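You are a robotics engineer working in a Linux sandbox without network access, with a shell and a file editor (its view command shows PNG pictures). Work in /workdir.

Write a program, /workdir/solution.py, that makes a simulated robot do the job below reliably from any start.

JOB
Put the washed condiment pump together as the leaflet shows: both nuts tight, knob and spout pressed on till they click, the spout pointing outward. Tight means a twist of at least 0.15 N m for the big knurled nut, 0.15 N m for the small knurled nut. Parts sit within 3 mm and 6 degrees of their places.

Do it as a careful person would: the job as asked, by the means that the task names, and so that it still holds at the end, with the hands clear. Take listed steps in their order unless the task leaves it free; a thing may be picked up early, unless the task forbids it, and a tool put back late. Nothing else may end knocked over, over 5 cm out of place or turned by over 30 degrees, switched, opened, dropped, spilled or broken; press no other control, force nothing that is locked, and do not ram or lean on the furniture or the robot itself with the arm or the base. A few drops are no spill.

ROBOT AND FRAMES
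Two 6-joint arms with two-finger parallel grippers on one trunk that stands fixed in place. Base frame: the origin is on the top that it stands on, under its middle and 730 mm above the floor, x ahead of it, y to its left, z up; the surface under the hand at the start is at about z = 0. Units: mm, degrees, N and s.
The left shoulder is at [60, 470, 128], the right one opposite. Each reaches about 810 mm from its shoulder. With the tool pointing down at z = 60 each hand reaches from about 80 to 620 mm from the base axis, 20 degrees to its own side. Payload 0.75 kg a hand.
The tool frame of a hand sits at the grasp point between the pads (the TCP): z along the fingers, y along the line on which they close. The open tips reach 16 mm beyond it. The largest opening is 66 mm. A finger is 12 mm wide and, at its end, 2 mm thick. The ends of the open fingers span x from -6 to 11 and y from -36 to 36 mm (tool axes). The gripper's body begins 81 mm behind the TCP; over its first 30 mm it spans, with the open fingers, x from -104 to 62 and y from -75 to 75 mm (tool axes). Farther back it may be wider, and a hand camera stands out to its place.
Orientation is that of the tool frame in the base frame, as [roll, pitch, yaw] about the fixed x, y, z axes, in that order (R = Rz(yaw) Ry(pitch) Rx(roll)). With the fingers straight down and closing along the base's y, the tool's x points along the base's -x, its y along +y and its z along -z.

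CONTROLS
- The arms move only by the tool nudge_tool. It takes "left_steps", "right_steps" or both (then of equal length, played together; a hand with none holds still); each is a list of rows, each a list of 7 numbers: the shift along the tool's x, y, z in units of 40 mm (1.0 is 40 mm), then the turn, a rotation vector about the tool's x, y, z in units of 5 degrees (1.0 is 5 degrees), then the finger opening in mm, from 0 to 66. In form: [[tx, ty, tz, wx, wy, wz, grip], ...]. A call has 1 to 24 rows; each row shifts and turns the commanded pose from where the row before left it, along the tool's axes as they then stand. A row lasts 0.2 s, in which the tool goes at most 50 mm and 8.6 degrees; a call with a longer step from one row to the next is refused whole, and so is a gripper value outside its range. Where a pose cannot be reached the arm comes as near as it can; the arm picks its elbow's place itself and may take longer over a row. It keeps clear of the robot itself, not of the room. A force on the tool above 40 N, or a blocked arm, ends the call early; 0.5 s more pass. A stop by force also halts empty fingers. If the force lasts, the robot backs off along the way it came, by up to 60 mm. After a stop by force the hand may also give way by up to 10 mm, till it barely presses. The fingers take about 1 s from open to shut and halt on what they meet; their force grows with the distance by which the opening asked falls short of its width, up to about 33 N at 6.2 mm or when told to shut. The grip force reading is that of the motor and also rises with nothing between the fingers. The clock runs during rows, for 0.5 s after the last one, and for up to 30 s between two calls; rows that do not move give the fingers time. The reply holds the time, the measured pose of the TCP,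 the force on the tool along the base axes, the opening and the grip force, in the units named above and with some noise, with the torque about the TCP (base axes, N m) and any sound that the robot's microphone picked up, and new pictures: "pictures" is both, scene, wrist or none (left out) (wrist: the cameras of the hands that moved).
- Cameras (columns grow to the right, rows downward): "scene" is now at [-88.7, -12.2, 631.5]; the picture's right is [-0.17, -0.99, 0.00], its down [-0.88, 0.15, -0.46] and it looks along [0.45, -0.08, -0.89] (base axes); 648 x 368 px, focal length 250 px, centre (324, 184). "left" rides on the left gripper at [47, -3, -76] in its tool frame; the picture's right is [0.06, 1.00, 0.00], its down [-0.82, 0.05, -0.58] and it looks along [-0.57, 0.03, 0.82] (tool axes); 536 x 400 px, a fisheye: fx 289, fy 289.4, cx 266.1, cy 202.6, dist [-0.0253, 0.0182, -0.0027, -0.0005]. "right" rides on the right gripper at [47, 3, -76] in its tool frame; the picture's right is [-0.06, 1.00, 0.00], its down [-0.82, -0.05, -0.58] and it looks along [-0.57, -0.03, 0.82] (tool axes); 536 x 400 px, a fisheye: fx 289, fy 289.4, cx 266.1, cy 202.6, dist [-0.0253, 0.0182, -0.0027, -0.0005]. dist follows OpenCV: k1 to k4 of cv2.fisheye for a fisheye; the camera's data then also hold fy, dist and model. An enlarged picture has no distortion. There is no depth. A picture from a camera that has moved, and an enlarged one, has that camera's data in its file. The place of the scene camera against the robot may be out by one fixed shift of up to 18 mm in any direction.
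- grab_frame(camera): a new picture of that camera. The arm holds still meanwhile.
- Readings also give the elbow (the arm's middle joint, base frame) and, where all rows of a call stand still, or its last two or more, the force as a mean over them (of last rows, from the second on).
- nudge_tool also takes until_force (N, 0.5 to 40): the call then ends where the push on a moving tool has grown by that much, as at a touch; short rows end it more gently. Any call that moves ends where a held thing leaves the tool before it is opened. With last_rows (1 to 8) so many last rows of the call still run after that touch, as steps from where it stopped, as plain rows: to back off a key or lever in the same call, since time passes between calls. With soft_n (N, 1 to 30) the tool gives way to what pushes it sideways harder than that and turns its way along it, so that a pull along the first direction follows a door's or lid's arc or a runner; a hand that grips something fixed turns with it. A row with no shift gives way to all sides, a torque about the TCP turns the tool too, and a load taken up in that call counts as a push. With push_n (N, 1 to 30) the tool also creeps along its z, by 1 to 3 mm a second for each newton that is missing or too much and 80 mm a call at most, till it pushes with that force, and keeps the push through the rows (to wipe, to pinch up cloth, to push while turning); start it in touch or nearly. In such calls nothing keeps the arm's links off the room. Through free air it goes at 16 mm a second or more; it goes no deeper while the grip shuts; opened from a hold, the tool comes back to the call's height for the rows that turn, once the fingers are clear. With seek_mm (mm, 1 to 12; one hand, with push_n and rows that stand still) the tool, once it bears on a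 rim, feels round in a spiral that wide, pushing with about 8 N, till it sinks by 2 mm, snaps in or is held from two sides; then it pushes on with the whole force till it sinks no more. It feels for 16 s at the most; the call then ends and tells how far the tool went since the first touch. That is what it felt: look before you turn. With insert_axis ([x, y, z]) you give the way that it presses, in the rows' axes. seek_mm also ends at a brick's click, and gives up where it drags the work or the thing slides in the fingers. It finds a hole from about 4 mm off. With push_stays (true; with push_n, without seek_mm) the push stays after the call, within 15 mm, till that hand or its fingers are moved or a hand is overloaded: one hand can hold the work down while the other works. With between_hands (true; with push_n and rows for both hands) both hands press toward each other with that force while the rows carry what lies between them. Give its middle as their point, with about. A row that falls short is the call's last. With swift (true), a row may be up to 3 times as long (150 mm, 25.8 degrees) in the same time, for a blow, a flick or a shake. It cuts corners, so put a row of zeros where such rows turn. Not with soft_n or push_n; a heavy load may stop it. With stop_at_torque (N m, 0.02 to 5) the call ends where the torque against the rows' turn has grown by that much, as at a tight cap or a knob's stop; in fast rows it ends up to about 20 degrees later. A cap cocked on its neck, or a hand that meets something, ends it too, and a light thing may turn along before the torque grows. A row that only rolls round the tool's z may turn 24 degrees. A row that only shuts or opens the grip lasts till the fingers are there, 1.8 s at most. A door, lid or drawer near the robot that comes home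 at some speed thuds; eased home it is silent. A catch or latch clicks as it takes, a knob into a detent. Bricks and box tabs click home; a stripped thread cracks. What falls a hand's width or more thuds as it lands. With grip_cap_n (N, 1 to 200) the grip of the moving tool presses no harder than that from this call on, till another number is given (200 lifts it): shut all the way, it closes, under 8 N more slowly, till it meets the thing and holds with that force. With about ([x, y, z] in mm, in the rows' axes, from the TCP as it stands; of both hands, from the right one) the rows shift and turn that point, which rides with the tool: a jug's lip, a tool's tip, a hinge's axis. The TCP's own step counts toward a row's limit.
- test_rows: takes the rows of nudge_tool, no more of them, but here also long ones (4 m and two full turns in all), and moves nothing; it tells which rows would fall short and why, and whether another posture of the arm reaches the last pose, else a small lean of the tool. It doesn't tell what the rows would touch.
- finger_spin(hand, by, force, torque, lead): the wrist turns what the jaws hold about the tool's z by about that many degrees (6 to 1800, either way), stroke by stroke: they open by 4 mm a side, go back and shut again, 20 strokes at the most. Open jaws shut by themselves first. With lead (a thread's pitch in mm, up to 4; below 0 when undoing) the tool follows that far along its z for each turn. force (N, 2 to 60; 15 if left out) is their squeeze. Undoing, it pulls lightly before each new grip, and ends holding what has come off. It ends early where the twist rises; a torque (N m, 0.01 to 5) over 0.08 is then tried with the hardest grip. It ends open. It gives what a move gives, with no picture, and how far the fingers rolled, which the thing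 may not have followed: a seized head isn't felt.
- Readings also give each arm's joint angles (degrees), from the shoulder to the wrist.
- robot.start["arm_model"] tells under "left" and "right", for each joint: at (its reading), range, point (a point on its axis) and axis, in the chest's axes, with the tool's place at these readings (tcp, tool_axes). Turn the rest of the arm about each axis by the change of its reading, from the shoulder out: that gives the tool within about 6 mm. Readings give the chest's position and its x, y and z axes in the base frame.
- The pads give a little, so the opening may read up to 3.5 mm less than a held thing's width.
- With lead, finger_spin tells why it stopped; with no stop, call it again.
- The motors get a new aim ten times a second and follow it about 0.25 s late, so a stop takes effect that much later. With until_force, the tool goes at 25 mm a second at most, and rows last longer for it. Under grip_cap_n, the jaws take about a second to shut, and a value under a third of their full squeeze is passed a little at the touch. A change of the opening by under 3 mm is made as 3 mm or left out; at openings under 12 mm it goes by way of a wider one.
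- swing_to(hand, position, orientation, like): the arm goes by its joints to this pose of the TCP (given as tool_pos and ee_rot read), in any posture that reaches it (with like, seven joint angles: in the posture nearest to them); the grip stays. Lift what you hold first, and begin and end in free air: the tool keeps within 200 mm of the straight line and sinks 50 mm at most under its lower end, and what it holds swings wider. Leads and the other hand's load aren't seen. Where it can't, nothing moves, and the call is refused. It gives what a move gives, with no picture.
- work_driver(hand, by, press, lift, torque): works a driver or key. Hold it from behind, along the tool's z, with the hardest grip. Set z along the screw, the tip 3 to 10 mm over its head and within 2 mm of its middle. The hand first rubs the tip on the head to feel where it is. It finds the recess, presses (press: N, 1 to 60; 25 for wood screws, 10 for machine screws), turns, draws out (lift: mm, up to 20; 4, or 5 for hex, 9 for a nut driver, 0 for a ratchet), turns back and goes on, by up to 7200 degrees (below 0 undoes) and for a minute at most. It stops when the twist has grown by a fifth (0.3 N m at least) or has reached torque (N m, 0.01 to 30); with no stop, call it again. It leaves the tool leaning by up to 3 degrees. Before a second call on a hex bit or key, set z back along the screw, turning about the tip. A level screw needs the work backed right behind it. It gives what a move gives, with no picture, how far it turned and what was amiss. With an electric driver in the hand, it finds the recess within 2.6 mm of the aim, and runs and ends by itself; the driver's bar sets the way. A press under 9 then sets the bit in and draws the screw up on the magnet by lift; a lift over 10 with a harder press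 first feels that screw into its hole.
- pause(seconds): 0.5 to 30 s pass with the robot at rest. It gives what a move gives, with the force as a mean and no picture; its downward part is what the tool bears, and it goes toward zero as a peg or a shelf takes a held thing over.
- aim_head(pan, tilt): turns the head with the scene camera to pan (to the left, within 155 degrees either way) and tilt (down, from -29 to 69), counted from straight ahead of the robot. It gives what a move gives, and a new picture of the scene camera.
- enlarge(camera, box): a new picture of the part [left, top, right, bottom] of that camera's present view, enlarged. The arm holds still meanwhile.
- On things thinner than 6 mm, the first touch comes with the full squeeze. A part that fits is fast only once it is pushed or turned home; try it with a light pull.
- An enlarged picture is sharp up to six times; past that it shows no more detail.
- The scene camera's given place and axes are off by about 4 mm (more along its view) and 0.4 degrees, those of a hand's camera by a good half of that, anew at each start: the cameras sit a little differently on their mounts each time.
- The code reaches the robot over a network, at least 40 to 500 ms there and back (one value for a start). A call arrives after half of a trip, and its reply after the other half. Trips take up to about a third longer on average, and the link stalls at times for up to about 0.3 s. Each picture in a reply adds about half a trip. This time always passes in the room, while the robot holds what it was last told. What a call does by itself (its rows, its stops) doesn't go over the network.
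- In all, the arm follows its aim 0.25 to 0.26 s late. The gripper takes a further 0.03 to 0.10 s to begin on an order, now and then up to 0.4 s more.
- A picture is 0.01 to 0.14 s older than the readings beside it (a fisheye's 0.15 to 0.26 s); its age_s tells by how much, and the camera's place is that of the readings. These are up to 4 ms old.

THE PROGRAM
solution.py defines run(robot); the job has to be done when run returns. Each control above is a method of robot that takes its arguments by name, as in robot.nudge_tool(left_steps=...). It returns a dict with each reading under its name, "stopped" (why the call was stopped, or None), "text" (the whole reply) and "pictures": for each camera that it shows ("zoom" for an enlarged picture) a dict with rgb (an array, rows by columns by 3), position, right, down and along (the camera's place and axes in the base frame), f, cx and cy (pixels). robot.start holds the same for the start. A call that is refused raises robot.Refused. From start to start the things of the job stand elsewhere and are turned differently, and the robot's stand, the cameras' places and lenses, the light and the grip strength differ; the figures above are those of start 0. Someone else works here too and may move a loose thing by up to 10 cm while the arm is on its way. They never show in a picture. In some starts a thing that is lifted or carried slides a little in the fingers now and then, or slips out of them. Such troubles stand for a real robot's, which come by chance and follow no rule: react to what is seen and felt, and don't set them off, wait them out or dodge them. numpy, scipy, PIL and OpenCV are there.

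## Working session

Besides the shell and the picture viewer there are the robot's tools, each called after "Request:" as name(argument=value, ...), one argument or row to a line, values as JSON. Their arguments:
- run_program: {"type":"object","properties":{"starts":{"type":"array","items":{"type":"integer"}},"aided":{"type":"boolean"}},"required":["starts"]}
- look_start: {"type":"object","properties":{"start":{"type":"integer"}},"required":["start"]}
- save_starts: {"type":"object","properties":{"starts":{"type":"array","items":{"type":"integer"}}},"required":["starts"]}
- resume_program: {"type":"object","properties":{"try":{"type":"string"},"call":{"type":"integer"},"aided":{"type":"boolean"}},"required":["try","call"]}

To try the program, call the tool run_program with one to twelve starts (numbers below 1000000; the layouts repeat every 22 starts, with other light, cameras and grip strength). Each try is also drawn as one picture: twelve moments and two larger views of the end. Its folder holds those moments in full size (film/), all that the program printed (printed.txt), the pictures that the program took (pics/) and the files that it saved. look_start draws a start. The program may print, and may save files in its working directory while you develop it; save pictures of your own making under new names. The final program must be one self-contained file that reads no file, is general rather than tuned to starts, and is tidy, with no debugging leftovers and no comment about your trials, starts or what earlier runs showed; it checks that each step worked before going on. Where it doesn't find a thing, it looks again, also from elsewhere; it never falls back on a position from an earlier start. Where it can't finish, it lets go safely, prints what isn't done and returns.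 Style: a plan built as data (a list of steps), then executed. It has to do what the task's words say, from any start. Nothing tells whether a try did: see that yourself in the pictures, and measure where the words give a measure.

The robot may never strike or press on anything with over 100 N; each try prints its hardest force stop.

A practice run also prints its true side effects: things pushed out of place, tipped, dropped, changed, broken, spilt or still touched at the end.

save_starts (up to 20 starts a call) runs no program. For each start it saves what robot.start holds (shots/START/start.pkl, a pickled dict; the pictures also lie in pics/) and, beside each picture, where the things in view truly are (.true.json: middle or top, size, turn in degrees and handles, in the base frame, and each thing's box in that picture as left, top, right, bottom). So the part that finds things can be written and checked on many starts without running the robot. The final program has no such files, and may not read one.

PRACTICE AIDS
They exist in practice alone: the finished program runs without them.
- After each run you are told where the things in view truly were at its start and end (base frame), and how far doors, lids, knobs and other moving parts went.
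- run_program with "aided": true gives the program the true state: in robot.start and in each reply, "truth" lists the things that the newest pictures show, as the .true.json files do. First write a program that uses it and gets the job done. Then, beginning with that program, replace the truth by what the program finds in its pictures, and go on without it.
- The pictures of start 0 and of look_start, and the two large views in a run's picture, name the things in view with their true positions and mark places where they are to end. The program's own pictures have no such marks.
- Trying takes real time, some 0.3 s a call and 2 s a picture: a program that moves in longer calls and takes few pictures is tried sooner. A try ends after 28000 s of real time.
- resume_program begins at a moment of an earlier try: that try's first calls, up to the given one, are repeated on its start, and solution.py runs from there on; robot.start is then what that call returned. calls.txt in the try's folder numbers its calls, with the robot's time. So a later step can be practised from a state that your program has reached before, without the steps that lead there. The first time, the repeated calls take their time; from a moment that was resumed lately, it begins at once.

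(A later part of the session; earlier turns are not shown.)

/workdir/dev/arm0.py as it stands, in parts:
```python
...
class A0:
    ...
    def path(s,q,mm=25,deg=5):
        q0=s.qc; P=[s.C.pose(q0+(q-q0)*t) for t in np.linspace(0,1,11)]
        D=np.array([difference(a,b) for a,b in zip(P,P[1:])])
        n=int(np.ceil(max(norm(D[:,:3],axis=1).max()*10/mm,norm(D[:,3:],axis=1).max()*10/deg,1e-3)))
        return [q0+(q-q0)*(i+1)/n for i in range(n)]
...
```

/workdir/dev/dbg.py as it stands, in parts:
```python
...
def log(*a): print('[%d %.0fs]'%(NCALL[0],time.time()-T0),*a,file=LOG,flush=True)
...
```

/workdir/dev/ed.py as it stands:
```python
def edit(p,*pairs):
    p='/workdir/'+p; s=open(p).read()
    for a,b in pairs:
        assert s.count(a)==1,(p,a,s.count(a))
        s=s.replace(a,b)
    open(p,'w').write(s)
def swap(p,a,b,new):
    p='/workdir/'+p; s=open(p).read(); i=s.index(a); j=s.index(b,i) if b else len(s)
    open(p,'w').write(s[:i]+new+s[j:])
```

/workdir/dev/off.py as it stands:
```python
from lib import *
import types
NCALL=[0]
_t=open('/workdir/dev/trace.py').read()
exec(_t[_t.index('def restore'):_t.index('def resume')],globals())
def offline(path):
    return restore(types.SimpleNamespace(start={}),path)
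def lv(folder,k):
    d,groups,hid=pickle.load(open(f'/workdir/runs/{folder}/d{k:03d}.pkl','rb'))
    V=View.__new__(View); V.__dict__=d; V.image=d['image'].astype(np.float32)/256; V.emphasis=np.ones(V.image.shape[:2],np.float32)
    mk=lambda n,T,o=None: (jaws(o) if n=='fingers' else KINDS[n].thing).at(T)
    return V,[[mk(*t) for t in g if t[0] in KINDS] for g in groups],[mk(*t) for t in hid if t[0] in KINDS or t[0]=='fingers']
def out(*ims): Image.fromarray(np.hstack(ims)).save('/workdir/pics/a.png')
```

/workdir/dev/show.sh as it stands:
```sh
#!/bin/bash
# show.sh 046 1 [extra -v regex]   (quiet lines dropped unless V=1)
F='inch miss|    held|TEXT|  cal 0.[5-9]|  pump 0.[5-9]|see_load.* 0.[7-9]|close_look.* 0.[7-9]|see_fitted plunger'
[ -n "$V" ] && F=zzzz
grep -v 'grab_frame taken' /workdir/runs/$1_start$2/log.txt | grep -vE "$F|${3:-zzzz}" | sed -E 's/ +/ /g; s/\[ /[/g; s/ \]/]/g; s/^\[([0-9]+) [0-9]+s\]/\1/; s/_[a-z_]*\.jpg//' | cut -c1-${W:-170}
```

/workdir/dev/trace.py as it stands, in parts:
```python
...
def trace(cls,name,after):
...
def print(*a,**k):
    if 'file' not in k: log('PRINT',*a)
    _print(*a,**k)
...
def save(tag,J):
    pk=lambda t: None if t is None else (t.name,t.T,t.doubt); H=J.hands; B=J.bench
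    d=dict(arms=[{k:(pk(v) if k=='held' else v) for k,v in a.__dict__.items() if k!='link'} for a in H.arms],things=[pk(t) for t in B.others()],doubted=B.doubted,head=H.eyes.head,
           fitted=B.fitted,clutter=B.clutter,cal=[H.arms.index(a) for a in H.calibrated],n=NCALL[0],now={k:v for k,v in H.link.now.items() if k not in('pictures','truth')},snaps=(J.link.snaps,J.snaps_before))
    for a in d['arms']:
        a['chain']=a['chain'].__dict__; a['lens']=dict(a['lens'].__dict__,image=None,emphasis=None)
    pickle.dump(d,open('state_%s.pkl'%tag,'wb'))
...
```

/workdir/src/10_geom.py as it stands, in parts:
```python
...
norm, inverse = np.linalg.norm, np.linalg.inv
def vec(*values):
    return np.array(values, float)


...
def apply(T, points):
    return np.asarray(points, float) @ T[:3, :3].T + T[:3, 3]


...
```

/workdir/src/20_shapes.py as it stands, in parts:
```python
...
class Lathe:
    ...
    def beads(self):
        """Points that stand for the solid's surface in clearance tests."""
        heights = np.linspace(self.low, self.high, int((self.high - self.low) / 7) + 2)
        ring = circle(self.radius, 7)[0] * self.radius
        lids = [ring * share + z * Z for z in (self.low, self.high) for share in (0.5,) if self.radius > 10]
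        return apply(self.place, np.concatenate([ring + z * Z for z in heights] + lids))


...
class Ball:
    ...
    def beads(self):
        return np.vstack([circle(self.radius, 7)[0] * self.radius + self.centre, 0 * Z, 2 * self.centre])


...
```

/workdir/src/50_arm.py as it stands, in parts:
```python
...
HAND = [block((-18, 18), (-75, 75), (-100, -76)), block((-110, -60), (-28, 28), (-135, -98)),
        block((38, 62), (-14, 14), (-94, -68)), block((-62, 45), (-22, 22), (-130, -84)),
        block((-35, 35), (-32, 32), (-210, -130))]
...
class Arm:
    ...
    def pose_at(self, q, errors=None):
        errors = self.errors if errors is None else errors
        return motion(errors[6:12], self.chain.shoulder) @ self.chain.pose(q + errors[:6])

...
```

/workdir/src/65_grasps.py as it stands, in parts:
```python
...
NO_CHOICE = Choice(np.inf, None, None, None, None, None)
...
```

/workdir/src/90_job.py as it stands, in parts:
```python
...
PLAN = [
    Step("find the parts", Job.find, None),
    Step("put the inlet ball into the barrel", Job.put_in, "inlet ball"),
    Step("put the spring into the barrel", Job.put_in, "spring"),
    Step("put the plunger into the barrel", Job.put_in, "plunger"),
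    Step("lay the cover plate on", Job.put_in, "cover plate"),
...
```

Request:
run_program(
  starts=[28,29,31,10,14,15,16,41],
  aided=true,
)

```text
start 28: the program ran to its end; ended at 1156 s after 537 calls; force stops 0; side effects: none; picture: runs/051_start28/film.png
truly, at the start (base frame, mm): pump body middle [297.0, -144.0, 64.0], turned -32.0 degrees; inlet ball middle [476.0, 141.0, 10.0], turned 178.0 degrees; outlet ball middle [176.0, 45.0, 7.0], turned 77.0 degrees; spring middle [414.0, 198.0, 29.0], turned 106.0 degrees; plunger middle [264.0, 141.0, 49.0], turned -150.0 degrees; cover plate middle [437.0, -405.0, 24.0], turned -92.0 degrees; portion collar middle [311.0, -261.0, 8.0], turned -109.0 degrees; portion collar middle [224.0, -257.0, 8.0], turned 37.0 degrees; big knurled nut middle [124.0, -161.0, 11.0], turned -44.0 degrees; small knurled nut middle [461.0, -161.0, 7.0], turned 41.0 degrees; plunger knob middle [473.0, -244.0, 13.0], turned -2.0 degrees; pump spout middle [156.0, -35.0, 17.0], turned -74.0 degrees; peg board middle [344.0, 35.0, 16.0], turned -90.0 degrees; drying board middle [363.0, -403.0, 10.0], turned -92.0 degrees; divider middle [334.0, 214.0, 36.0], turned -90.0 degrees; divider middle [334.0, 247.0, 36.0], turned -90.0 degrees
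truly, at the end (base frame, mm): pump body middle [294.0, -148.0, 64.0], turned -31.0 degrees; plunger middle [265.0, -131.0, 125.0], turned -166.0 degrees; cover plate middle [294.0, -149.0, 89.0], turned -31.0 degrees; portion collar middle [266.0, -132.0, 136.0], turned -169.0 degrees; portion collar middle [265.0, -132.0, 121.0], turned 52.0 degrees; big knurled nut middle [265.0, -131.0, 103.0], turned 47.0 degrees; small knurled nut middle [325.0, -167.0, 100.0], turned -50.0 degrees; plunger knob middle [265.0, -131.0, 177.0], turned 42.0 degrees; pump spout middle [349.0, -181.0, 135.0], turned -30.0 degrees; divider middle [334.0, 379.0, 36.0], turned -90.0 degrees; label dispenser middle [304.0, 540.0, 35.0], turned -90.0 degrees; divider middle [334.0, 346.0, 36.0], turned -90.0 degrees; drying board middle [363.0, -403.0, 10.0], turned -92.0 degrees; divider middle [334.0, 313.0, 36.0], turned -90.0 degrees; dispenser lid middle [439.0, 540.0, 18.0], turned -90.0 degrees; divider middle [334.0, 280.0, 36.0], turned -90.0 degrees
put the spring into the barrel: the spring has shifted in the fingers
The pump is put together.

start 29: the program crashed; ended at 694 s after 333 calls; force stops 0; side effects: none; picture: runs/051_start29/film.png
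truly, at the start (base frame, mm): pump body middle [333.0, -219.0, 64.0], turned 178.0 degrees; inlet ball middle [436.0, -75.0, 10.0], turned 132.0 degrees; outlet ball middle [161.0, -260.0, 7.0], turned -14.0 degrees; spring middle [464.0, -144.0, 29.0], turned -113.0 degrees; plunger middle [485.0, 117.0, 49.0], turned 140.0 degrees; cover plate middle [418.0, -385.0, 24.0], turned -90.0 degrees; portion collar middle [220.0, -221.0, 8.0], turned 57.0 degrees; portion collar middle [327.0, -512.0, 8.0], turned -164.0 degrees; big knurled nut middle [260.0, -106.0, 11.0], turned -136.0 degrees; small knurled nut middle [144.0, -320.0, 7.0], turned 157.0 degrees; plunger knob middle [93.0, -248.0, 13.0], turned 7.0 degrees; pump spout middle [296.0, 134.0, 19.0], turned -139.0 degrees; divider middle [334.0, 379.0, 36.0], turned -90.0 degrees; dispenser lid middle [439.0, 540.0, 18.0], turned -90.0 degrees; divider middle [334.0, 346.0, 36.0], turned -90.0 degrees; label dispenser middle [304.0, 540.0, 35.0], turned -90.0 degrees
truly, at the end (base frame, mm): pump body middle [328.0, -226.0, 64.0], turned 172.0 degrees; inlet ball middle [361.0, -229.0, 28.0], turned 138.0 degrees; outlet ball middle [292.0, -221.0, 124.0], turned -173.0 degrees; spring middle [361.0, -230.0, 47.0], turned 153.0 degrees; plunger middle [360.0, -231.0, 125.0], turned -139.0 degrees; cover plate middle [327.0, -227.0, 89.0], turned 172.0 degrees; portion collar middle [220.0, -221.0, 8.0], turned 57.0 degrees; portion collar middle [327.0, -512.0, 8.0], turned -164.0 degrees; big knurled nut middle [361.0, -231.0, 103.0], turned 38.0 degrees; small knurled nut middle [291.0, -221.0, 100.0], turned 171.0 degrees; plunger knob middle [93.0, -248.0, 13.0], turned 7.0 degrees; pump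 spout middle [296.0, 134.0, 19.0], turned -139.0 degrees; drying board middle [344.0, -385.0, 10.0], turned -90.0 degrees; divider middle [334.0, 379.0, 36.0], turned -90.0 degrees; label dispenser middle [304.0, 540.0, 35.0], turned -90.0 degrees; divider middle [334.0, 346.0, 36.0], turned -90.0 degrees
Traceback (most recent call last):
  File "solution.py", line 2443, in run
    job.carry_out(step)
    ~~~~~~~~~~~~~^^^^^^
  File "solution.py", line 2558, in carry_out
    try: _carry(self,step)
         ~~~~~~^^^^^^^^^^^
  File "solution.py", line 2399, in carry_out
    return step.action(self, step.part)
           ~~~~~~~~~~~^^^^^^^^^^^^^^^^^
  File "solution.py", line 2232, in put_in
    self.fetch(name, rise)
    ~~~~~~~~~~^^^^^^^^^^^^
  File "solution.py", line 2211, in fetch
    choice, direct = self.planner.plan(name, self.seats(name), rise)
                     ~~~~~~~~~~~~~~~~~^^^^^^^^^^^^^^^^^^^^^^^^^^^^^^
  File "solution.py", line 2488, in g
    after(self,r,*a,**k); return r
    ~~~~~^^^^^^^^^^^^^^^
  File "solution.py", line 2546, in _plan
    def _plan(self,r,name,*a): c,d=r; log('PLAN',name,'direct' if d else 'relay',c.arm.side,'cost %.1f'%c.cost,'open',c.opening,'tilt',-np.degrees(np.arctan2(c.grasp[2,0],-c.grasp[2,2])).round(),c.arm.postures(c.thing.T@c.grasp).round(0),c.arm.postures(c.goal@c.grasp).round(0),c.thing.middle.round(0),c.goal[:3,3].round(0))
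                                                                                 ^^^^^^^^^^
AttributeError: 'NoneType' object has no attribute 'side'

start 31: the program ran to its end; ended at 1219 s after 591 calls; force stops 2, the hardest at 52 N; side effects: none; picture: runs/051_start31/film.png
truly, at the start (base frame, mm): pump body middle [408.0, -107.0, 64.0], turned 176.0 degrees; inlet ball middle [292.0, -211.0, 10.0], turned 158.0 degrees; outlet ball middle [125.0, -13.0, 7.0], turned 82.0 degrees; spring middle [169.0, 21.0, 29.0], turned 173.0 degrees; plunger middle [474.0, 202.0, 11.0], turned -10.0 degrees; cover plate middle [436.0, -371.0, 24.0], turned -84.0 degrees; portion collar middle [442.0, -475.0, 12.0], turned 56.0 degrees; portion collar middle [346.0, -276.0, 12.0], turned 120.0 degrees; big knurled nut middle [219.0, -162.0, 11.0], turned -56.0 degrees; small knurled nut middle [264.0, -350.0, 15.0], turned 101.0 degrees; plunger knob middle [183.0, -316.0, 13.0], turned -152.0 degrees; pump spout middle [439.0, 5.0, 18.0], turned 157.0 degrees; divider middle [334.0, 380.0, 36.0], turned -90.0 degrees; dispenser lid middle [439.0, 540.0, 18.0], turned -90.0 degrees; divider middle [334.0, 347.0, 36.0], turned -90.0 degrees; label dispenser middle [304.0, 540.0, 35.0], turned -90.0 degrees
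truly, at the end (base frame, mm): pump body middle [403.0, -102.0, 64.0], turned 163.0 degrees; plunger middle [435.0, -112.0, 125.0], turned 15.0 degrees; cover plate middle [402.0, -103.0, 89.0], turned 163.0 degrees; portion collar middle [435.0, -112.0, 136.0], turned -165.0 degrees; portion collar middle [435.0, -112.0, 121.0], turned 36.0 degrees; big knurled nut middle [435.0, -112.0, 103.0], turned 15.0 degrees; small knurled nut middle [368.0, -91.0, 100.0], turned 87.0 degrees; plunger knob middle [435.0, -112.0, 177.0], turned -50.0 degrees; pump spout middle [342.0, -84.0, 135.0], turned 163.0 degrees; divider middle [334.0, 380.0, 36.0], turned -90.0 degrees; label dispenser middle [304.0, 540.0, 35.0], turned -90.0 degrees; divider middle [334.0, 347.0, 36.0], turned -90.0 degrees; divider middle [334.0, 314.0, 36.0], turned -90.0 degrees; dispenser lid middle [439.0, 540.0, 18.0], turned -90.0 degrees; drying board middle [363.0, -378.0, 10.0], turned -84.0 degrees; divider middle [334.0, 281.0, 36.0], turned -90.0 degrees
put the big nut on the barrel: the right arm was stopped in row 7 (right hand): the held thing left the tool; the commanded pose is now the measured one
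put the spout on the riser: the arm does not reach there
put the spout on the riser: the right arm was stopped in row 6 (right hand): the force on the tool passed its limit at 52 N (the readings are from after the stop); the commanded pose is now the measured one
put the spout on the riser: the right arm was stopped in row 6 (right hand): the force on the tool passed its limit at 51 N (the readings are from after the stop); the commanded pose is now the measured one
The pump is put together.

start 10: the program crashed; ended at 12 s after 14 calls; force stops 0; side effects: none; picture: runs/051_start10/film.png
truly, at the start (base frame, mm): pump body middle [337.0, -157.0, 64.0], turned 119.0 degrees; inlet ball middle [445.0, 25.0, 18.0], turned -23.0 degrees; outlet ball middle [260.0, 152.0, 7.0], turned -19.0 degrees; spring middle [177.0, 22.0, 29.0], turned -121.0 degrees; plunger middle [569.0, 108.0, 49.0], turned -55.0 degrees; cover plate middle [423.0, -385.0, 24.0], turned -89.0 degrees; portion collar middle [355.0, -490.0, 12.0], turned 120.0 degrees; portion collar middle [526.0, -412.0, 8.0], turned -63.0 degrees; big knurled nut middle [209.0, -137.0, 11.0], turned 145.0 degrees; small knurled nut middle [338.0, -404.0, 15.0], turned -24.0 degrees; plunger knob middle [169.0, -311.0, 13.0], turned -174.0 degrees; pump spout middle [501.0, 156.0, 11.0], turned 118.0 degrees; divider middle [334.0, 380.0, 36.0], turned -90.0 degrees; divider middle [334.0, 347.0, 36.0], turned -90.0 degrees; dispenser lid middle [439.0, 540.0, 18.0], turned -90.0 degrees; leaflet middle [607.0, 540.0, 133.0], turned -90.0 degrees
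truly, at the end (base frame, mm): pump body middle [337.0, -157.0, 64.0], turned 119.0 degrees; inlet ball middle [445.0, 25.0, 18.0], turned -23.0 degrees; outlet ball middle [260.0, 152.0, 7.0], turned -19.0 degrees; spring middle [177.0, 22.0, 29.0], turned -121.0 degrees; plunger middle [569.0, 108.0, 49.0], turned -55.0 degrees; cover plate middle [423.0, -385.0, 24.0], turned -89.0 degrees; portion collar middle [355.0, -490.0, 12.0], turned 120.0 degrees; portion collar middle [526.0, -412.0, 8.0], turned -63.0 degrees; big knurled nut middle [209.0, -137.0, 11.0], turned 145.0 degrees; small knurled nut middle [338.0, -404.0, 15.0], turned -24.0 degrees; plunger knob middle [169.0, -311.0, 13.0], turned -174.0 degrees; pump spout middle [501.0, 156.0, 11.0], turned 118.0 degrees; divider middle [334.0, 380.0, 36.0], turned -90.0 degrees; label dispenser middle [304.0, 540.0, 35.0], turned -90.0 degrees; divider middle [334.0, 347.0, 36.0], turned -90.0 degrees; drying board middle [349.0, -386.0, 10.0], turned -89.0 degrees
Traceback (most recent call last):
  File "solution.py", line 2443, in run
    job.carry_out(step)
    ~~~~~~~~~~~~~^^^^^^
  File "solution.py", line 2558, in carry_out
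    try: _carry(self,step)
         ~~~~~~^^^^^^^^^^^
  File "solution.py", line 2399, in carry_out
    return step.action(self, step.part)
           ~~~~~~~~~~~^^^^^^^^^^^^^^^^^
  File "solution.py", line 2232, in put_in
    self.fetch(name, rise)
    ~~~~~~~~~~^^^^^^^^^^^^
  File "solution.py", line 2211, in fetch
    choice, direct = self.planner.plan(name, self.seats(name), rise)
                     ~~~~~~~~~~~~~~~~~^^^^^^^^^^^^^^^^^^^^^^^^^^^^^^
  File "solution.py", line 2488, in g
    after(self,r,*a,**k); return r
    ~~~~~^^^^^^^^^^^^^^^
  File "solution.py", line 2546, in _plan
    def _plan(self,r,name,*a): c,d=r; log('PLAN',name,'direct' if d else 'relay',c.arm.side,'cost %.1f'%c.cost,'open',c.opening,'tilt',-np.degrees(np.arctan2(c.grasp[2,0],-c.grasp[2,2])).round(),c.arm.postures(c.thing.T@c.grasp).round(0),c.arm.postures(c.goal@c.grasp).round(0),c.thing.middle.round(0),c.goal[:3,3].round(0))
                                                                                 ^^^^^^^^^^
AttributeError: 'NoneType' object has no attribute 'side'

start 14: the program crashed; ended at 546 s after 312 calls; force stops 0; side effects: none; picture: runs/051_start14/film.png
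truly, at the start (base frame, mm): pump body middle [352.0, -171.0, 64.0], turned -74.0 degrees; inlet ball middle [109.0, -83.0, 10.0], turned -116.0 degrees; outlet ball middle [439.0, -102.0, 7.0], turned 166.0 degrees; spring middle [483.0, -42.0, 14.0], turned 90.0 degrees; plunger middle [489.0, 135.0, 49.0], turned 158.0 degrees; cover plate middle [425.0, -376.0, 24.0], turned -91.0 degrees; portion collar middle [222.0, -230.0, 8.0], turned 27.0 degrees; portion collar middle [196.0, -114.0, 8.0], turned -66.0 degrees; big knurled nut middle [450.0, -175.0, 11.0], turned 77.0 degrees; small knurled nut middle [200.0, -398.0, 7.0], turned -147.0 degrees; plunger knob middle [240.0, -498.0, 13.0], turned 178.0 degrees; pump spout middle [321.0, -29.0, 21.0], turned 117.0 degrees; divider middle [334.0, 380.0, 36.0], turned -90.0 degrees; dispenser lid middle [439.0, 540.0, 18.0], turned -90.0 degrees; divider middle [334.0, 347.0, 36.0], turned -90.0 degrees; label dispenser middle [304.0, 540.0, 35.0], turned -90.0 degrees
truly, at the end (base frame, mm): pump body middle [349.0, -173.0, 64.0], turned -75.0 degrees; outlet ball middle [359.0, -209.0, 124.0], turned 166.0 degrees; spring middle [340.0, -141.0, 47.0], turned -59.0 degrees; plunger middle [340.0, -141.0, 125.0], turned 53.0 degrees; cover plate middle [349.0, -172.0, 89.0], turned -74.0 degrees; portion collar middle [222.0, -230.0, 8.0], turned 27.0 degrees; portion collar middle [196.0, -114.0, 8.0], turned -66.0 degrees; big knurled nut middle [341.0, -141.0, 103.0], turned -62.0 degrees; small knurled nut middle [359.0, -209.0, 100.0], turned -43.0 degrees; plunger knob middle [240.0, -498.0, 13.0], turned 178.0 degrees; pump spout middle [321.0, -29.0, 21.0], turned 117.0 degrees; drying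 board middle [351.0, -374.0, 10.0], turned -91.0 degrees; leaflet middle [603.0, -177.0, 133.0], turned -93.0 degrees; divider middle [334.0, 380.0, 36.0], turned -90.0 degrees; label dispenser middle [304.0, 540.0, 35.0], turned -90.0 degrees; divider middle [334.0, 347.0, 36.0], turned -90.0 degrees
Traceback (most recent call last):
  File "solution.py", line 2443, in run
    job.carry_out(step)
    ~~~~~~~~~~~~~^^^^^^
  File "solution.py", line 2558, in carry_out
    try: _carry(self,step)
         ~~~~~~^^^^^^^^^^^
  File "solution.py", line 2399, in carry_out
    return step.action(self, step.part)
           ~~~~~~~~~~~^^^^^^^^^^^^^^^^^
  File "solution.py", line 2232, in put_in
    self.fetch(name, rise)
    ~~~~~~~~~~^^^^^^^^^^^^
  File "solution.py", line 2211, in fetch
    choice, direct = self.planner.plan(name, self.seats(name), rise)
                     ~~~~~~~~~~~~~~~~~^^^^^^^^^^^^^^^^^^^^^^^^^^^^^^
  File "solution.py", line 2488, in g
    after(self,r,*a,**k); return r
    ~~~~~^^^^^^^^^^^^^^^
  File "solution.py", line 2546, in _plan
    def _plan(self,r,name,*a): c,d=r; log('PLAN',name,'direct' if d else 'relay',c.arm.side,'cost %.1f'%c.cost,'open',c.opening,'tilt',-np.degrees(np.arctan2(c.grasp[2,0],-c.grasp[2,2])).round(),c.arm.postures(c.thing.T@c.grasp).round(0),c.arm.postures(c.goal@c.grasp).round(0),c.thing.middle.round(0),c.goal[:3,3].round(0))
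                                                                                 ^^^^^^^^^^
AttributeError: 'NoneType' object has no attribute 'side'

start 15: the program ran to its end; ended at 1086 s after 511 calls; force stops 0; side effects: none; picture: runs/051_start15/film.png
truly, at the start (base frame, mm): pump body middle [277.0, -132.0, 64.0], turned 168.0 degrees; inlet ball middle [142.0, -170.0, 10.0], turned 83.0 degrees; outlet ball middle [311.0, 153.0, 7.0], turned -145.0 degrees; spring middle [451.0, -148.0, 29.0], turned 171.0 degrees; plunger middle [444.0, -237.0, 49.0], turned -130.0 degrees; cover plate middle [428.0, -395.0, 24.0], turned -88.0 degrees; portion collar middle [389.0, -114.0, 8.0], turned 68.0 degrees; portion collar middle [306.0, -345.0, 16.0], turned 67.0 degrees; big knurled nut middle [166.0, -275.0, 11.0], turned 145.0 degrees; small knurled nut middle [321.0, -224.0, 7.0], turned 105.0 degrees; plunger knob middle [246.0, -237.0, 13.0], turned -93.0 degrees; pump spout middle [373.0, 45.0, 19.0], turned 122.0 degrees; peg board middle [320.0, 29.0, 16.0], turned -92.0 degrees; divider middle [334.0, 215.0, 36.0], turned -90.0 degrees; divider middle [334.0, 248.0, 36.0], turned -90.0 degrees; drying board middle [355.0, -398.0, 10.0], turned -88.0 degrees
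truly, at the end (base frame, mm): pump body middle [274.0, -131.0, 64.0], turned 164.0 degrees; inlet ball middle [305.0, -139.0, 28.0], turned 91.0 degrees; outlet ball middle [239.0, -121.0, 124.0], turned 173.0 degrees; plunger middle [306.0, -140.0, 125.0], turned 168.0 degrees; cover plate middle [273.0, -132.0, 89.0], turned 163.0 degrees; portion collar middle [306.0, -140.0, 121.0], turned -38.0 degrees; portion collar middle [306.0, -140.0, 136.0], turned 34.0 degrees; big knurled nut middle [306.0, -141.0, 103.0], turned -92.0 degrees; small knurled nut middle [239.0, -121.0, 100.0], turned 20.0 degrees; plunger knob middle [306.0, -140.0, 177.0], turned -64.0 degrees; pump spout middle [213.0, -113.0, 135.0], turned 163.0 degrees; divider middle [334.0, 380.0, 36.0], turned -90.0 degrees; label dispenser middle [304.0, 540.0, 35.0], turned -90.0 degrees; divider middle [334.0, 347.0, 36.0], turned -90.0 degrees; drying board middle [355.0, -398.0, 10.0], turned -88.0 degrees; divider middle [334.0, 314.0, 36.0], turned -90.0 degrees
The pump is put together.

start 16: the program ran to its end; ended at 1077 s after 553 calls; force stops 0; side effects: none; picture: runs/051_start16/film.png
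truly, at the start (base frame, mm): pump body middle [420.0, -140.0, 64.0], turned -8.0 degrees; inlet ball middle [385.0, 43.0, 18.0], turned -37.0 degrees; outlet ball middle [243.0, 58.0, 15.0], turned -72.0 degrees; spring middle [555.0, 90.0, 29.0], turned -23.0 degrees; plunger middle [495.0, 172.0, 49.0], turned -10.0 degrees; cover plate middle [442.0, -368.0, 24.0], turned -88.0 degrees; portion collar middle [312.0, -87.0, 8.0], turned 56.0 degrees; portion collar middle [264.0, -394.0, 16.0], turned 46.0 degrees; big knurled nut middle [307.0, -477.0, 16.0], turned 104.0 degrees; small knurled nut middle [150.0, -293.0, 7.0], turned -130.0 degrees; plunger knob middle [367.0, -391.0, 21.0], turned 88.0 degrees; pump spout middle [263.0, -92.0, 17.0], turned 67.0 degrees; peg board middle [344.0, 35.0, 16.0], turned -90.0 degrees; divider middle [334.0, 214.0, 36.0], turned -90.0 degrees; divider middle [334.0, 247.0, 36.0], turned -90.0 degrees; divider middle [334.0, 280.0, 36.0], turned -90.0 degrees
truly, at the end (base frame, mm): pump body middle [417.0, -143.0, 64.0], turned -11.0 degrees; outlet ball middle [453.0, -150.0, 124.0], turned -110.0 degrees; plunger middle [385.0, -136.0, 125.0], turned -95.0 degrees; cover plate middle [418.0, -143.0, 89.0], turned -11.0 degrees; portion collar middle [385.0, -137.0, 121.0], turned -178.0 degrees; portion collar middle [385.0, -136.0, 136.0], turned 35.0 degrees; big knurled nut middle [385.0, -137.0, 103.0], turned -132.0 degrees; small knurled nut middle [454.0, -150.0, 100.0], turned 156.0 degrees; plunger knob middle [385.0, -136.0, 177.0], turned 122.0 degrees; pump spout middle [480.0, -155.0, 135.0], turned -11.0 degrees; divider middle [334.0, 379.0, 36.0], turned -90.0 degrees; label dispenser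 middle [304.0, 540.0, 35.0], turned -90.0 degrees; divider middle [334.0, 346.0, 36.0], turned -90.0 degrees; divider middle [334.0, 313.0, 36.0], turned -90.0 degrees; dispenser lid middle [439.0, 540.0, 18.0], turned -90.0 degrees; drying board middle [368.0, -371.0, 10.0], turned -88.0 degrees
put the spout on the riser: the right arm was stopped in row 6 (right hand): the held thing left the tool; the commanded pose is now the measured one
The pump is put together.

start 41: the program ran to its end; ended at 917 s after 485 calls; force stops 0; side effects: none; picture: runs/051_start41/film.png
truly, at the start (base frame, mm): pump body middle [338.0, -191.0, 64.0], turned -88.0 degrees; inlet ball middle [364.0, -21.0, 18.0], turned 71.0 degrees; outlet ball middle [410.0, -132.0, 7.0], turned 92.0 degrees; spring middle [442.0, 66.0, 37.0], turned -131.0 degrees; plunger middle [213.0, -89.0, 49.0], turned 124.0 degrees; cover plate middle [418.0, -385.0, 24.0], turned -90.0 degrees; portion collar middle [215.0, -151.0, 8.0], turned 116.0 degrees; portion collar middle [410.0, -198.0, 8.0], turned 57.0 degrees; big knurled nut middle [136.0, -198.0, 11.0], turned -175.0 degrees; small knurled nut middle [424.0, -500.0, 7.0], turned -46.0 degrees; plunger knob middle [251.0, -225.0, 13.0], turned 96.0 degrees; pump spout middle [258.0, 86.0, 18.0], turned 144.0 degrees; divider middle [334.0, 380.0, 36.0], turned -90.0 degrees; divider middle [334.0, 347.0, 36.0], turned -90.0 degrees; dispenser lid middle [439.0, 540.0, 18.0], turned -90.0 degrees; drying board middle [344.0, -385.0, 10.0], turned -90.0 degrees
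truly, at the end (base frame, mm): pump body middle [330.0, -193.0, 64.0], turned -92.0 degrees; inlet ball middle [332.0, -162.0, 28.0], turned 5.0 degrees; outlet ball middle [329.0, -229.0, 124.0], turned 16.0 degrees; spring middle [331.0, -161.0, 47.0], turned -23.0 degrees; plunger middle [331.0, -160.0, 125.0], turned 101.0 degrees; cover plate middle [329.0, -193.0, 89.0], turned -92.0 degrees; portion collar middle [331.0, -160.0, 121.0], turned -80.0 degrees; portion collar middle [331.0, -160.0, 136.0], turned -50.0 degrees; big knurled nut middle [331.0, -160.0, 103.0], turned -120.0 degrees; small knurled nut middle [329.0, -230.0, 100.0], turned -132.0 degrees; plunger knob middle [331.0, -160.0, 177.0], turned -161.0 degrees; pump spout middle [328.0, -257.0, 135.0], turned -92.0 degrees; divider middle [334.0, 380.0, 36.0], turned -90.0 degrees; label dispenser middle [304.0, 540.0, 35.0], turned -90.0 degrees; divider middle [334.0, 347.0, 36.0], turned -90.0 degrees; divider middle [334.0, 314.0, 36.0], turned -90.0 degrees
The pump is put together.
```

```bash
cd /workdir; python - <<'E'
import sys; sys.path.insert(0,'/workdir/dev')
from ed import *
edit('dev/trace.py',("c,d=r; log('PLAN',name,","c,d=r; log('NO PLAN',name,self.lenience) if c is NO_CHOICE else log('PLAN',name,"))
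E
dev/show.sh 051 31 'glide miss|grip ' | sed -n '/STEP 10/,/STEP 11/p' | head -90
```

```text
377 STEP 10 put the spout on the riser robot 749 s cpu 117 MB 425
377 PLAN spout relay left cost 28.9 open 45 tilt 80.0 [-41. 55. 45. -31. 69. -98.] [-76. 38. 73. -13. 66. -69.] [437. 3. 18.] [131. -57. 14.]
378 go right [-1. -14. 93. -2. 103. -5.] miss [-1.32 0.52 1.53 -0.03 -0.26 0.09] lag [-0.06 -0.85 -0.34 0.01 -0.11 -0.04]
379 go left [-38. 49. 48. -31. 74. -98.] miss [-0.94 0.19 -3.47 0.22 0.39 0.01] lag [-0.03 -0.76 -0.53 -0.16 0.05 0.03]
381 SETBACK in glide the arm does not reach there
381 PRINT put the spout on the riser: the arm does not reach there
382 WITHDRAWN right None
384 WITHDRAWN left None
384 PLAN spout relay left cost 33.4 open 45 tilt -90.0 [-45. 57. 38. -18. 74. 71.] [-80. 32. 86. -4. 49. 103.] [438. 4. 20.] [131. -57. 14.]
386 go left [-43. 51. 40. -18. 78. 72.] miss [1.09 1.33 -0.13 0.03 -0.28 0.23] lag [-0.16 -0.96 -0.87 -0.2 0.38 -0.02]
388 close_look spout 0.69 [1.14 0.46 0.56 -0.27 -1.13 -0.98] d128
388 FIND ['spout'] 0.3 3s -> spout [439. 4. 17.] tilt 110 a0.33 d129
389 close_look spout 0.45 [0.58 0.39 1.19 -1.23 -0.61 0.52] d130
392 close_look spout 0.64 [0.06 0.38 0.08 -1.03 -0.21 0.51] d131
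397 see_load spout 0.64 [-0.13 -0.35 1.27 -0.9 -1.02 -0.29] d132
401 go left [-80. 30. 82. -3. 54. 101.] miss [-0.83 -2.88 5.94 -0.54 -0.06 0.14] lag [-0.09 -1.18 -0.69 -0.26 0.21 0.09]
411 PLAN spout direct right cost 8.8 open 45 tilt 50.0 [61. 32. 94. 37. 77. 37.] [36. 12. 108. 59. 47. -96.] [151. -30. 11.] [367. -91. 118.]
415 go left [3. -16. 95. -1. 102. 4.] miss [-5.67 0.01 4.82 0.03 -0.88 -0.09] lag [-0.08 -0.83 -0.82 -0.28 0.26 0.04]
417 go right [57. 28. 87. 34. 86. 41.] miss [2.28 4.91 17.99 1.07 -1.75 -1.23] lag [-0.16 -0.45 -0.04 0.15 -0.06 -0.44]
420 STOPPED nudge_tool stopped in row 6 (right hand): the force on the tool passed its limit at 52 N (the readings are from after the stop); the commanded pose is now the
420 SETBACK in glide the right arm was stopped in row 6 (right hand): the force on the tool passed its limit at 52 N (the readings are from after the stop); the commanded
420 PRINT put the spout on the riser: the right arm was stopped in row 6 (right hand): the force on the tool passed its limit at 52 N (the readings are from after the sto
421 WITHDRAWN right None
422 WITHDRAWN left None
422 PLAN spout direct right cost 11.7 open 45 tilt 50.0 [60. 33. 94. 39. 78. 35.] [36. 12. 108. 59. 47. -96.] [152. -29. 11.] [367. -91. 118.]
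423 SWING right [-0.99 -0.82 -3.89 -0.56 0.07 0.22] [0.31 -0.19 -0.29]
424 go right [56. 28. 87. 36. 86. 40.] miss [-0.2 7.84 23.84 1.21 -1.93 -1.45] lag [-0.43 -0.05 0.36 0.2 -0.05 -0.84]
426 close_look spout 0.67 [0.2 0.33 0.16 0.14 -0.05 -0.13] d135
426 FIND ['spout'] 0.3 1s -> spout [152. -29. 11.] tilt 91 a0.43 d136
428 STOPPED nudge_tool stopped in row 6 (right hand): the force on the tool passed its limit at 51 N (the readings are from after the stop); the commanded pose is now the
428 SETBACK in glide the right arm was stopped in row 6 (right hand): the force on the tool passed its limit at 51 N (the readings are from after the stop); the commanded
428 PRINT put the spout on the riser: the right arm was stopped in row 6 (right hand): the force on the tool passed its limit at 51 N (the readings are from after the sto
429 WITHDRAWN right None
430 WITHDRAWN left None
430 PLAN spout direct right cost 13.7 open 45 tilt -70.0 [67. 23. 102. 25. 62. -132.] [31. 16. 117. 94. 55. 48.] [152. -29. 12.] [367. -91. 118.]
431 SWING right [-1.75 1.9 0.73 -0.35 -0.21 -0.2] [0.11 0.1 -0.01]
433 go right [64. 20. 98. 23. 70. -132.] miss [1.05 -4.73 -11.19 -1.21 0.75 0.17] lag [-0.24 -0.45 0.09 0.15 -0.01 -0.52]
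444 see_load spout 0.67 [0.12 -0.31 -0.1 0.15 -0.23 0.07] d140
447 go right [29. 10. 117. 88. 56. 55.] miss [0.25 -0.09 0.39 -0.01 -0.22 0.02] lag [-0.03 -0.96 -0.33 0.29 0.14 -0.02]
449 OFFSET [-0.78 -19.97 20.54] lean 0.7
451 OFFSET [-0.48 0.4 7.9] lean 8.8
454 OFFSET [0.42 0.69 -5.54] lean 0.6
458 see_fitted spout 0.80 True [-0.35 -0.02 0.18 0.74 1.35 2.61] d148
458 MISFIT spout [0.33 0.12 0.19 -0.33 -1.51 2.61] body [403.2 -101.86] 163.3
458 STEP 11 point the spout outward robot 992 s cpu 226 MB 425
```

```bash
cd /workdir; grep MISFIT runs/051_start31/log.txt | sed -E 's/ +/ /g; s/\[ ?[-0-9. ]*\] body/body/' | cut -c1-90 | awk 'NR%2==0'; V=1 dev/show.sh 051 31 | sed -n '/^41[1-9] /p;/^42[0-9] /p' | cut -c1-140; ls runs/051_start31/film runs/051_start31/pics | grep -E "^(41[5-9]|42[0-9]|[0-9][0-9]_|[0-9]{1,2}\.)" ; sed -n 415,422p runs/051_start31/calls.txt | cut -c1-200
```

```text
[165 510s] MISFIT cover plate body [ 406.65 -108.55] 176.1
[196 573s] MISFIT small nut body [ 407.21 -107.7 ] 176.2
[211 600s] MISFIT small nut body [ 406.89 -107.94] 176.4
[226 638s] MISFIT small nut body [ 406.49 -108.54] 177.0
[255 685s] MISFIT small nut body [ 406.85 -108.64] 177.1
[322 837s] MISFIT big nut body [ 404.77 -107.92] 177.0
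[335 866s] MISFIT big nut body [ 405.54 -110.99] 174.4
[351 913s] MISFIT big nut body [ 402.28 -102.04] 163.5
[460 1314s] MISFIT spout body [ 402.67 -102.24] 163.1
[486 1352s] MISFIT spout body [ 402.45 -101.85] 163.2
[513 1411s] MISFIT first collar body [ 401.96 -101.74] 162.9
[575 1531s] MISFIT knob body [ 402.17 -101.92] 163.0
[590 1558s] MISFIT knob body [ 402.17 -101.97] 163.4
411 PLAN spout direct right cost 8.8 open 45 tilt 50.0 [61. 32. 94. 37. 77. 37.] [36. 12. 108. 59. 47. -96.] [151. -30. 11.] [367. -91. 118.
412 TEXT test_rows every row is in reach
413 TEXT test_rows every row is in reach
415 go left [3. -16. 95. -1. 102. 4.] miss [-5.67 0.01 4.82 0.03 -0.88 -0.09] lag [-0.08 -0.83 -0.82 -0.28 0.26 0.04]
417 go right [57. 28. 87. 34. 86. 41.] miss [2.28 4.91 17.99 1.07 -1.75 -1.23] lag [-0.16 -0.45 -0.04 0.15 -0.06 -0.44]
418 cal 0.82 198 [-0.4 -0.36 0.35 -0.16 0.01 0.06] 
419 close_look spout 0.71 [0.48 0.61 0.64 1.09 1.93 -0.22] d134
420 STOPPED nudge_tool stopped in row 6 (right hand): the force on the tool passed its limit at 52 N (the readings are from after the stop);
420 TEXT nudge_tool stops so far: 1, the hardest at 52 N
420 TEXT nudge_tool stopped in row 6 (right hand): the force on the tool passed its limit at 52 N (the readings are from after the stop); th
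420 SETBACK in glide the right arm was stopped in row 6 (right hand): the force on the tool passed its limit at 52 N (the readings are from 
420 PRINT put the spout on the riser: the right arm was stopped in row 6 (right hand): the force on the tool passed its limit at 52 N (the r
421 TEXT nudge_tool stops so far: 1, the hardest at 52 N
421 grip 45 44.9 0.1
421 WITHDRAWN right None
422 TEXT nudge_tool stops so far: 1, the hardest at 52 N
422 grip 45.0 44.7 0.1
422 WITHDRAWN left None
422 PLAN spout direct right cost 11.7 open 45 tilt 50.0 [60. 33. 94. 39. 78. 35.] [36. 12. 108. 59. 47. -96.] [152. -29. 11.] [367. -91. 118
423 TEXT swing_to stops so far: 1, the hardest at 52 N
423 SWING right [-0.99 -0.82 -3.89 -0.56 0.07 0.22] [0.31 -0.19 -0.29]
424 TEXT nudge_tool stops so far: 1, the hardest at 52 N
424 go right [56. 28. 87. 36. 86. 40.] miss [-0.2 7.84 23.84 1.21 -1.93 -1.45] lag [-0.43 -0.05 0.36 0.2 -0.05 -0.84]
425 cal 0.77 206 [0.01 -0.44 -0.14 -0.03 0.06 -0.07] 
426 close_look spout 0.67 [0.2 0.33 0.16 0.14 -0.05 -0.13] d135
426 FIND ['spout'] 0.3 1s -> spout [152. -29. 11.] tilt 91 a0.43 d136
427 close_look spout 0.70 [0.16 -0.12 0.5 0.19 1.16 -0.11] d137
428 STOPPED nudge_tool stopped in row 6 (right hand): the force on the tool passed its limit at 51 N (the readings are from after the stop);
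428 TEXT nudge_tool stops so far: 2, the hardest at 52 N
428 TEXT nudge_tool stopped in row 6 (right hand): the force on the tool passed its limit at 51 N (the readings are from after the stop); th
428 SETBACK in glide the right arm was stopped in row 6 (right hand): the force on the tool passed its limit at 51 N (the readings are from 
428 PRINT put the spout on the riser: the right arm was stopped in row 6 (right hand): the force on the tool passed its limit at 51 N (the r
429 TEXT nudge_tool stops so far: 2, the hardest at 52 N
429 grip 45 44.9 0.1
429 WITHDRAWN right None
00_0s.png
01_69s.png
02_95s.png
03_141s.png
04_213s.png
05_304s.png
06_376s.png
07_522s.png
08_728s.png
09_957s.png
10_1066s.png
11_1219s.png
420_zoom.json
420_zoom.png
424_left.json
424_left.png
425_zoom.json
425_zoom.png
415 863.4 s nudge_tool
416 869.3 s nudge_tool
417 870.3 s nudge_tool
418 870.6 s grab_frame
419 871.5 s enlarge
420 873.7 s nudge_tool
421 874.7 s nudge_tool
422 875.8 s nudge_tool
```

```bash
cd /workdir; cat > solution.py <<'E'
def run(robot):
    print({k:v for k,v in robot.start.items() if k.startswith('right')})
    from PIL import Image
    Image.fromarray(robot.grab_frame(camera="scene")["pictures"]["scene"]["rgb"]).resize((1296,736)).save('s.png')
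E
V=1 dev/show.sh 051 31 'cal |pump 0|TEXT' | sed -n '/STEP 8/,/STEP 9/p' | cut -c1-130
```

```text
311 STEP 8 tighten the big nut robot 623 s cpu 109 MB 425
312 go right [44. 38. 47. -2. 97. 9.] miss [0.3 0.24 5.22 0.17 -0.43 0.15] lag [0.03 -1.01 -0.23 -0.01 -0.39 0.15]
315 glide miss [1.02 0.09 -1.62 0.07 -0.15 0.02] F [-1.8 -2.4 -0.9]
316 inch miss [-0.01 0.17 -0.13] [-0.1 0.16 0.05] F [-0.4 -0.8 -0.5]
317 roll -149 False j6 -139.6 [-0.14 0.1 -0.05] [3.8 4.1 1.1]
319 inch miss [1.1 0.47 -0.74] [-0.07 0.17 0.04] F [2.8 2.7 0.4]
320 inch miss [-0.79 -0.98 -1.73] [-0.47 0.69 0.05] F [-3.3 -2.6 -1.9]
321 inch miss [-0.21 -0.31 -1.68] [-0.25 0.47 0.05] F [2.1 1.4 -0.7]
322 grip 0 44.9 32.6
322 MISFIT big nut [0. 0. 6. 0. -0. 0.] body [404.77 -107.92] 177.0
323 roll 280 False j6 139.9 [0.16 -0.51 0.08] [-11.9 -11.2 -1.9]
325 grip 57 56.9 0.0
326 roll -280 False j6 -139.7 [0.03 -0.07 -0.03] [-1.3 -1.6 -1.5]
328 inch miss [-0.27 0.54 -1.31] [-0.31 0.75 -0.04] F [6.1 5.5 1.4]
329 grip 0 46.2 32.9
329 MISFIT big nut [0. 0. 4.44 0. -0. 0.] body [405.44 -110.02] 175.6
330 roll 280 False j6 139.7 [0.13 -0.05 0.04] [3.8 2.2 3.4]
332 grip 57 57.1 0.1
333 roll -280 False j6 -139.9 [0.04 -0.1 0.01] [-2.8 -2.9 -0.5]
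335 grip 0 46.2 32.2
335 MISFIT big nut [0. -0. 2.89 -0. -0. 0.] body [405.54 -110.99] 174.4
336 roll 280 False j6 139.1 [0.04 -0.03 0.05] [-2.1 -1.8 -0.5]
338 grip 57 57.1 0.1
339 roll -279 False j6 -140.0 [0.16 -0.12 0.] [-3.5 -4.3 -3.1]
341 grip 0 44.9 32.5
341 MISFIT big nut [0. 0. 1.34 0. 0. -0.] body [405.21 -110.88] 173.9
343 STOPPED nudge_tool stopped in row 22 (right hand): the torque grew by the amount asked; the commanded pose is now the measured
343 roll 280 True j6 128.2 [0.08 -0.04 -0.25] [-1.5 -0.4 -0.2]
344 bear 20 [-0.09 -0.17 0.09 -0.06 -0.02 0.16] [-1.3 -1.7 19.9]
345 roll 2 False j6 128.0 [-0.02 -0.12 0.08] [2.6 1.6 23.6]
346 roll 2 False j6 128.8 [0.32 -0.28 0.26] [-5.7 -5.9 16.8]
347 roll 2 False j6 130.6 [0. -0.04 0.34] [4.5 2.5 22.9]
349 grip 57 56.9 0.1
350 glide miss [0.1 -0.06 -1.35 -0.27 0.3 1.6] F [-2.8 -2.6 -1.5]
351 see_fitted big nut 0.72 True [0.18 0.04 0.29 0.12 -0.02 0.] d118
351 MISFIT big nut [-0.16 -0.09 0.29 -0.12 -0.01 -0.] body [402.28 -102.04] 163.5
351 STEP 9 put the outlet ball into the riser robot 700 s cpu 113 MB 425
```

Request:
resume_program(
  try="051_start31",
  call=417,
  aided=true,
)

```text
start 31: the program ran to its end; ended at 871 s after 1 calls; force stops 0; side effects: sp cover is still touched; picture: runs/052_start31/film.png
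truly, at the start (base frame, mm): pump body middle [408.0, -107.0, 64.0], turned 176.0 degrees; inlet ball middle [292.0, -211.0, 10.0], turned 158.0 degrees; outlet ball middle [125.0, -13.0, 7.0], turned 82.0 degrees; spring middle [169.0, 21.0, 29.0], turned 173.0 degrees; plunger middle [474.0, 202.0, 11.0], turned -10.0 degrees; cover plate middle [436.0, -371.0, 24.0], turned -84.0 degrees; portion collar middle [442.0, -475.0, 12.0], turned 56.0 degrees; portion collar middle [346.0, -276.0, 12.0], turned 120.0 degrees; big knurled nut middle [219.0, -162.0, 11.0], turned -56.0 degrees; small knurled nut middle [264.0, -350.0, 15.0], turned 101.0 degrees; plunger knob middle [183.0, -316.0, 13.0], turned -152.0 degrees; pump spout middle [439.0, 5.0, 18.0], turned 157.0 degrees; divider middle [334.0, 380.0, 36.0], turned -90.0 degrees; dispenser lid middle [439.0, 540.0, 18.0], turned -90.0 degrees; divider middle [334.0, 347.0, 36.0], turned -90.0 degrees; label dispenser middle [304.0, 540.0, 35.0], turned -90.0 degrees
truly, at the end (base frame, mm): pump body middle [403.0, -102.0, 64.0], turned 163.0 degrees; plunger middle [435.0, -112.0, 125.0], turned 15.0 degrees; cover plate middle [402.0, -103.0, 89.0], turned 163.0 degrees; portion collar middle [442.0, -475.0, 12.0], turned 56.0 degrees; portion collar middle [346.0, -276.0, 12.0], turned 120.0 degrees; plunger knob middle [183.0, -316.0, 13.0], turned -152.0 degrees; pump spout middle [153.0, -29.0, 11.0], turned 91.0 degrees; peg board middle [344.0, 35.0, 16.0], turned -90.0 degrees; divider middle [334.0, 380.0, 36.0], turned -90.0 degrees; label dispenser middle [304.0, 540.0, 35.0], turned -90.0 degrees; divider middle [334.0, 347.0, 36.0], turned -90.0 degrees; divider middle [334.0, 314.0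, 36.0], turned -90.0 degrees; dispenser lid middle [439.0, 540.0, 18.0], turned -90.0 degrees; divider middle [334.0, 215.0, 36.0], turned -90.0 degrees; divider middle [334.0, 281.0, 36.0], turned -90.0 degrees; divider holder middle [334.0, 297.0, 9.0], turned -90.0 degrees
{'right_tool_pos': [190.0, -65.8, 80.8], 'right_ee_rot': [170.0, -37.4, -169.7], 'right_ft_force': [-6.4, -7.5, 19.5], 'right_moment': [-0.26, -2.92, -0.63], 'right_width': 44.9, 'right_gripper_force': 0.0, 'right_joint angles': [57.0, 28.3, 0.0, 86.8, 33.8, 85.7, 41.2], 'right_elbow': [166.1, -306.9, 363.8], "right joints allow a turn about the tool's z of": [130.0, -210.0]}
```

```bash
cd /workdir/dev; cat > t2.py <<'E'
from off import *
J=offline('051_start31/state_11.pkl'); A=J.arm; B=J.bench
q=vec(57.0,28.3,86.8,33.8,85.7,41.2); T=A.pose_at(q); print(T.round(2))
for t in B.pump:
    if t.name=='spout': continue
    p=apply(inverse(T),t.beads()); d=np.min([(p*(1,1,1)@h.normals.T-h.offsets).max(1) for h in HAND],axis=0); k=d.argmin(); print(t.name,d[k].round(1),p[k].round(0),t.beads()[k].round(0))
E
python t2.py; ls ../runs/052_start31 ../runs/052_start31/film
```

```text
[[ -0.79   0.02  -0.62 187.04]
 [ -0.07   0.99   0.12 -57.8 ]
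 [  0.61   0.14  -0.78  81.04]
 [  0.     0.     0.     1.  ]]
body 0.6 [-111.  -22. -135.] [357. -88. 115.]
inlet ball 106.8 [-217.  -59. -112.] [ 426. -114.   28.]
spring 73.4 [-183.  -53. -147.] [ 421. -114.   76.]
plunger 53.2 [-163.  -45. -186.] [ 429. -113.  120.]
cover plate -2.8 [-106.  -15. -101.] [332. -77.  93.]
small nut 1.2 [-111.  -29. -125.] [351. -94. 107.]
big nut 42.5 [-152.  -45. -170.] [ 411. -111.  114.]
outlet ball 7.9 [-118.  -25. -143.] [367. -91. 117.]
../runs/052_start31:
calls.txt
film
film.png
pics
printed.txt
s.png
solution.py

../runs/052_start31/film:
00_0s.png
01_55s.png
02_95s.png
03_127s.png
04_159s.png
05_213s.png
06_304s.png
07_376s.png
08_468s.png
09_588s.png
10_815s.png
11_871s.png
```

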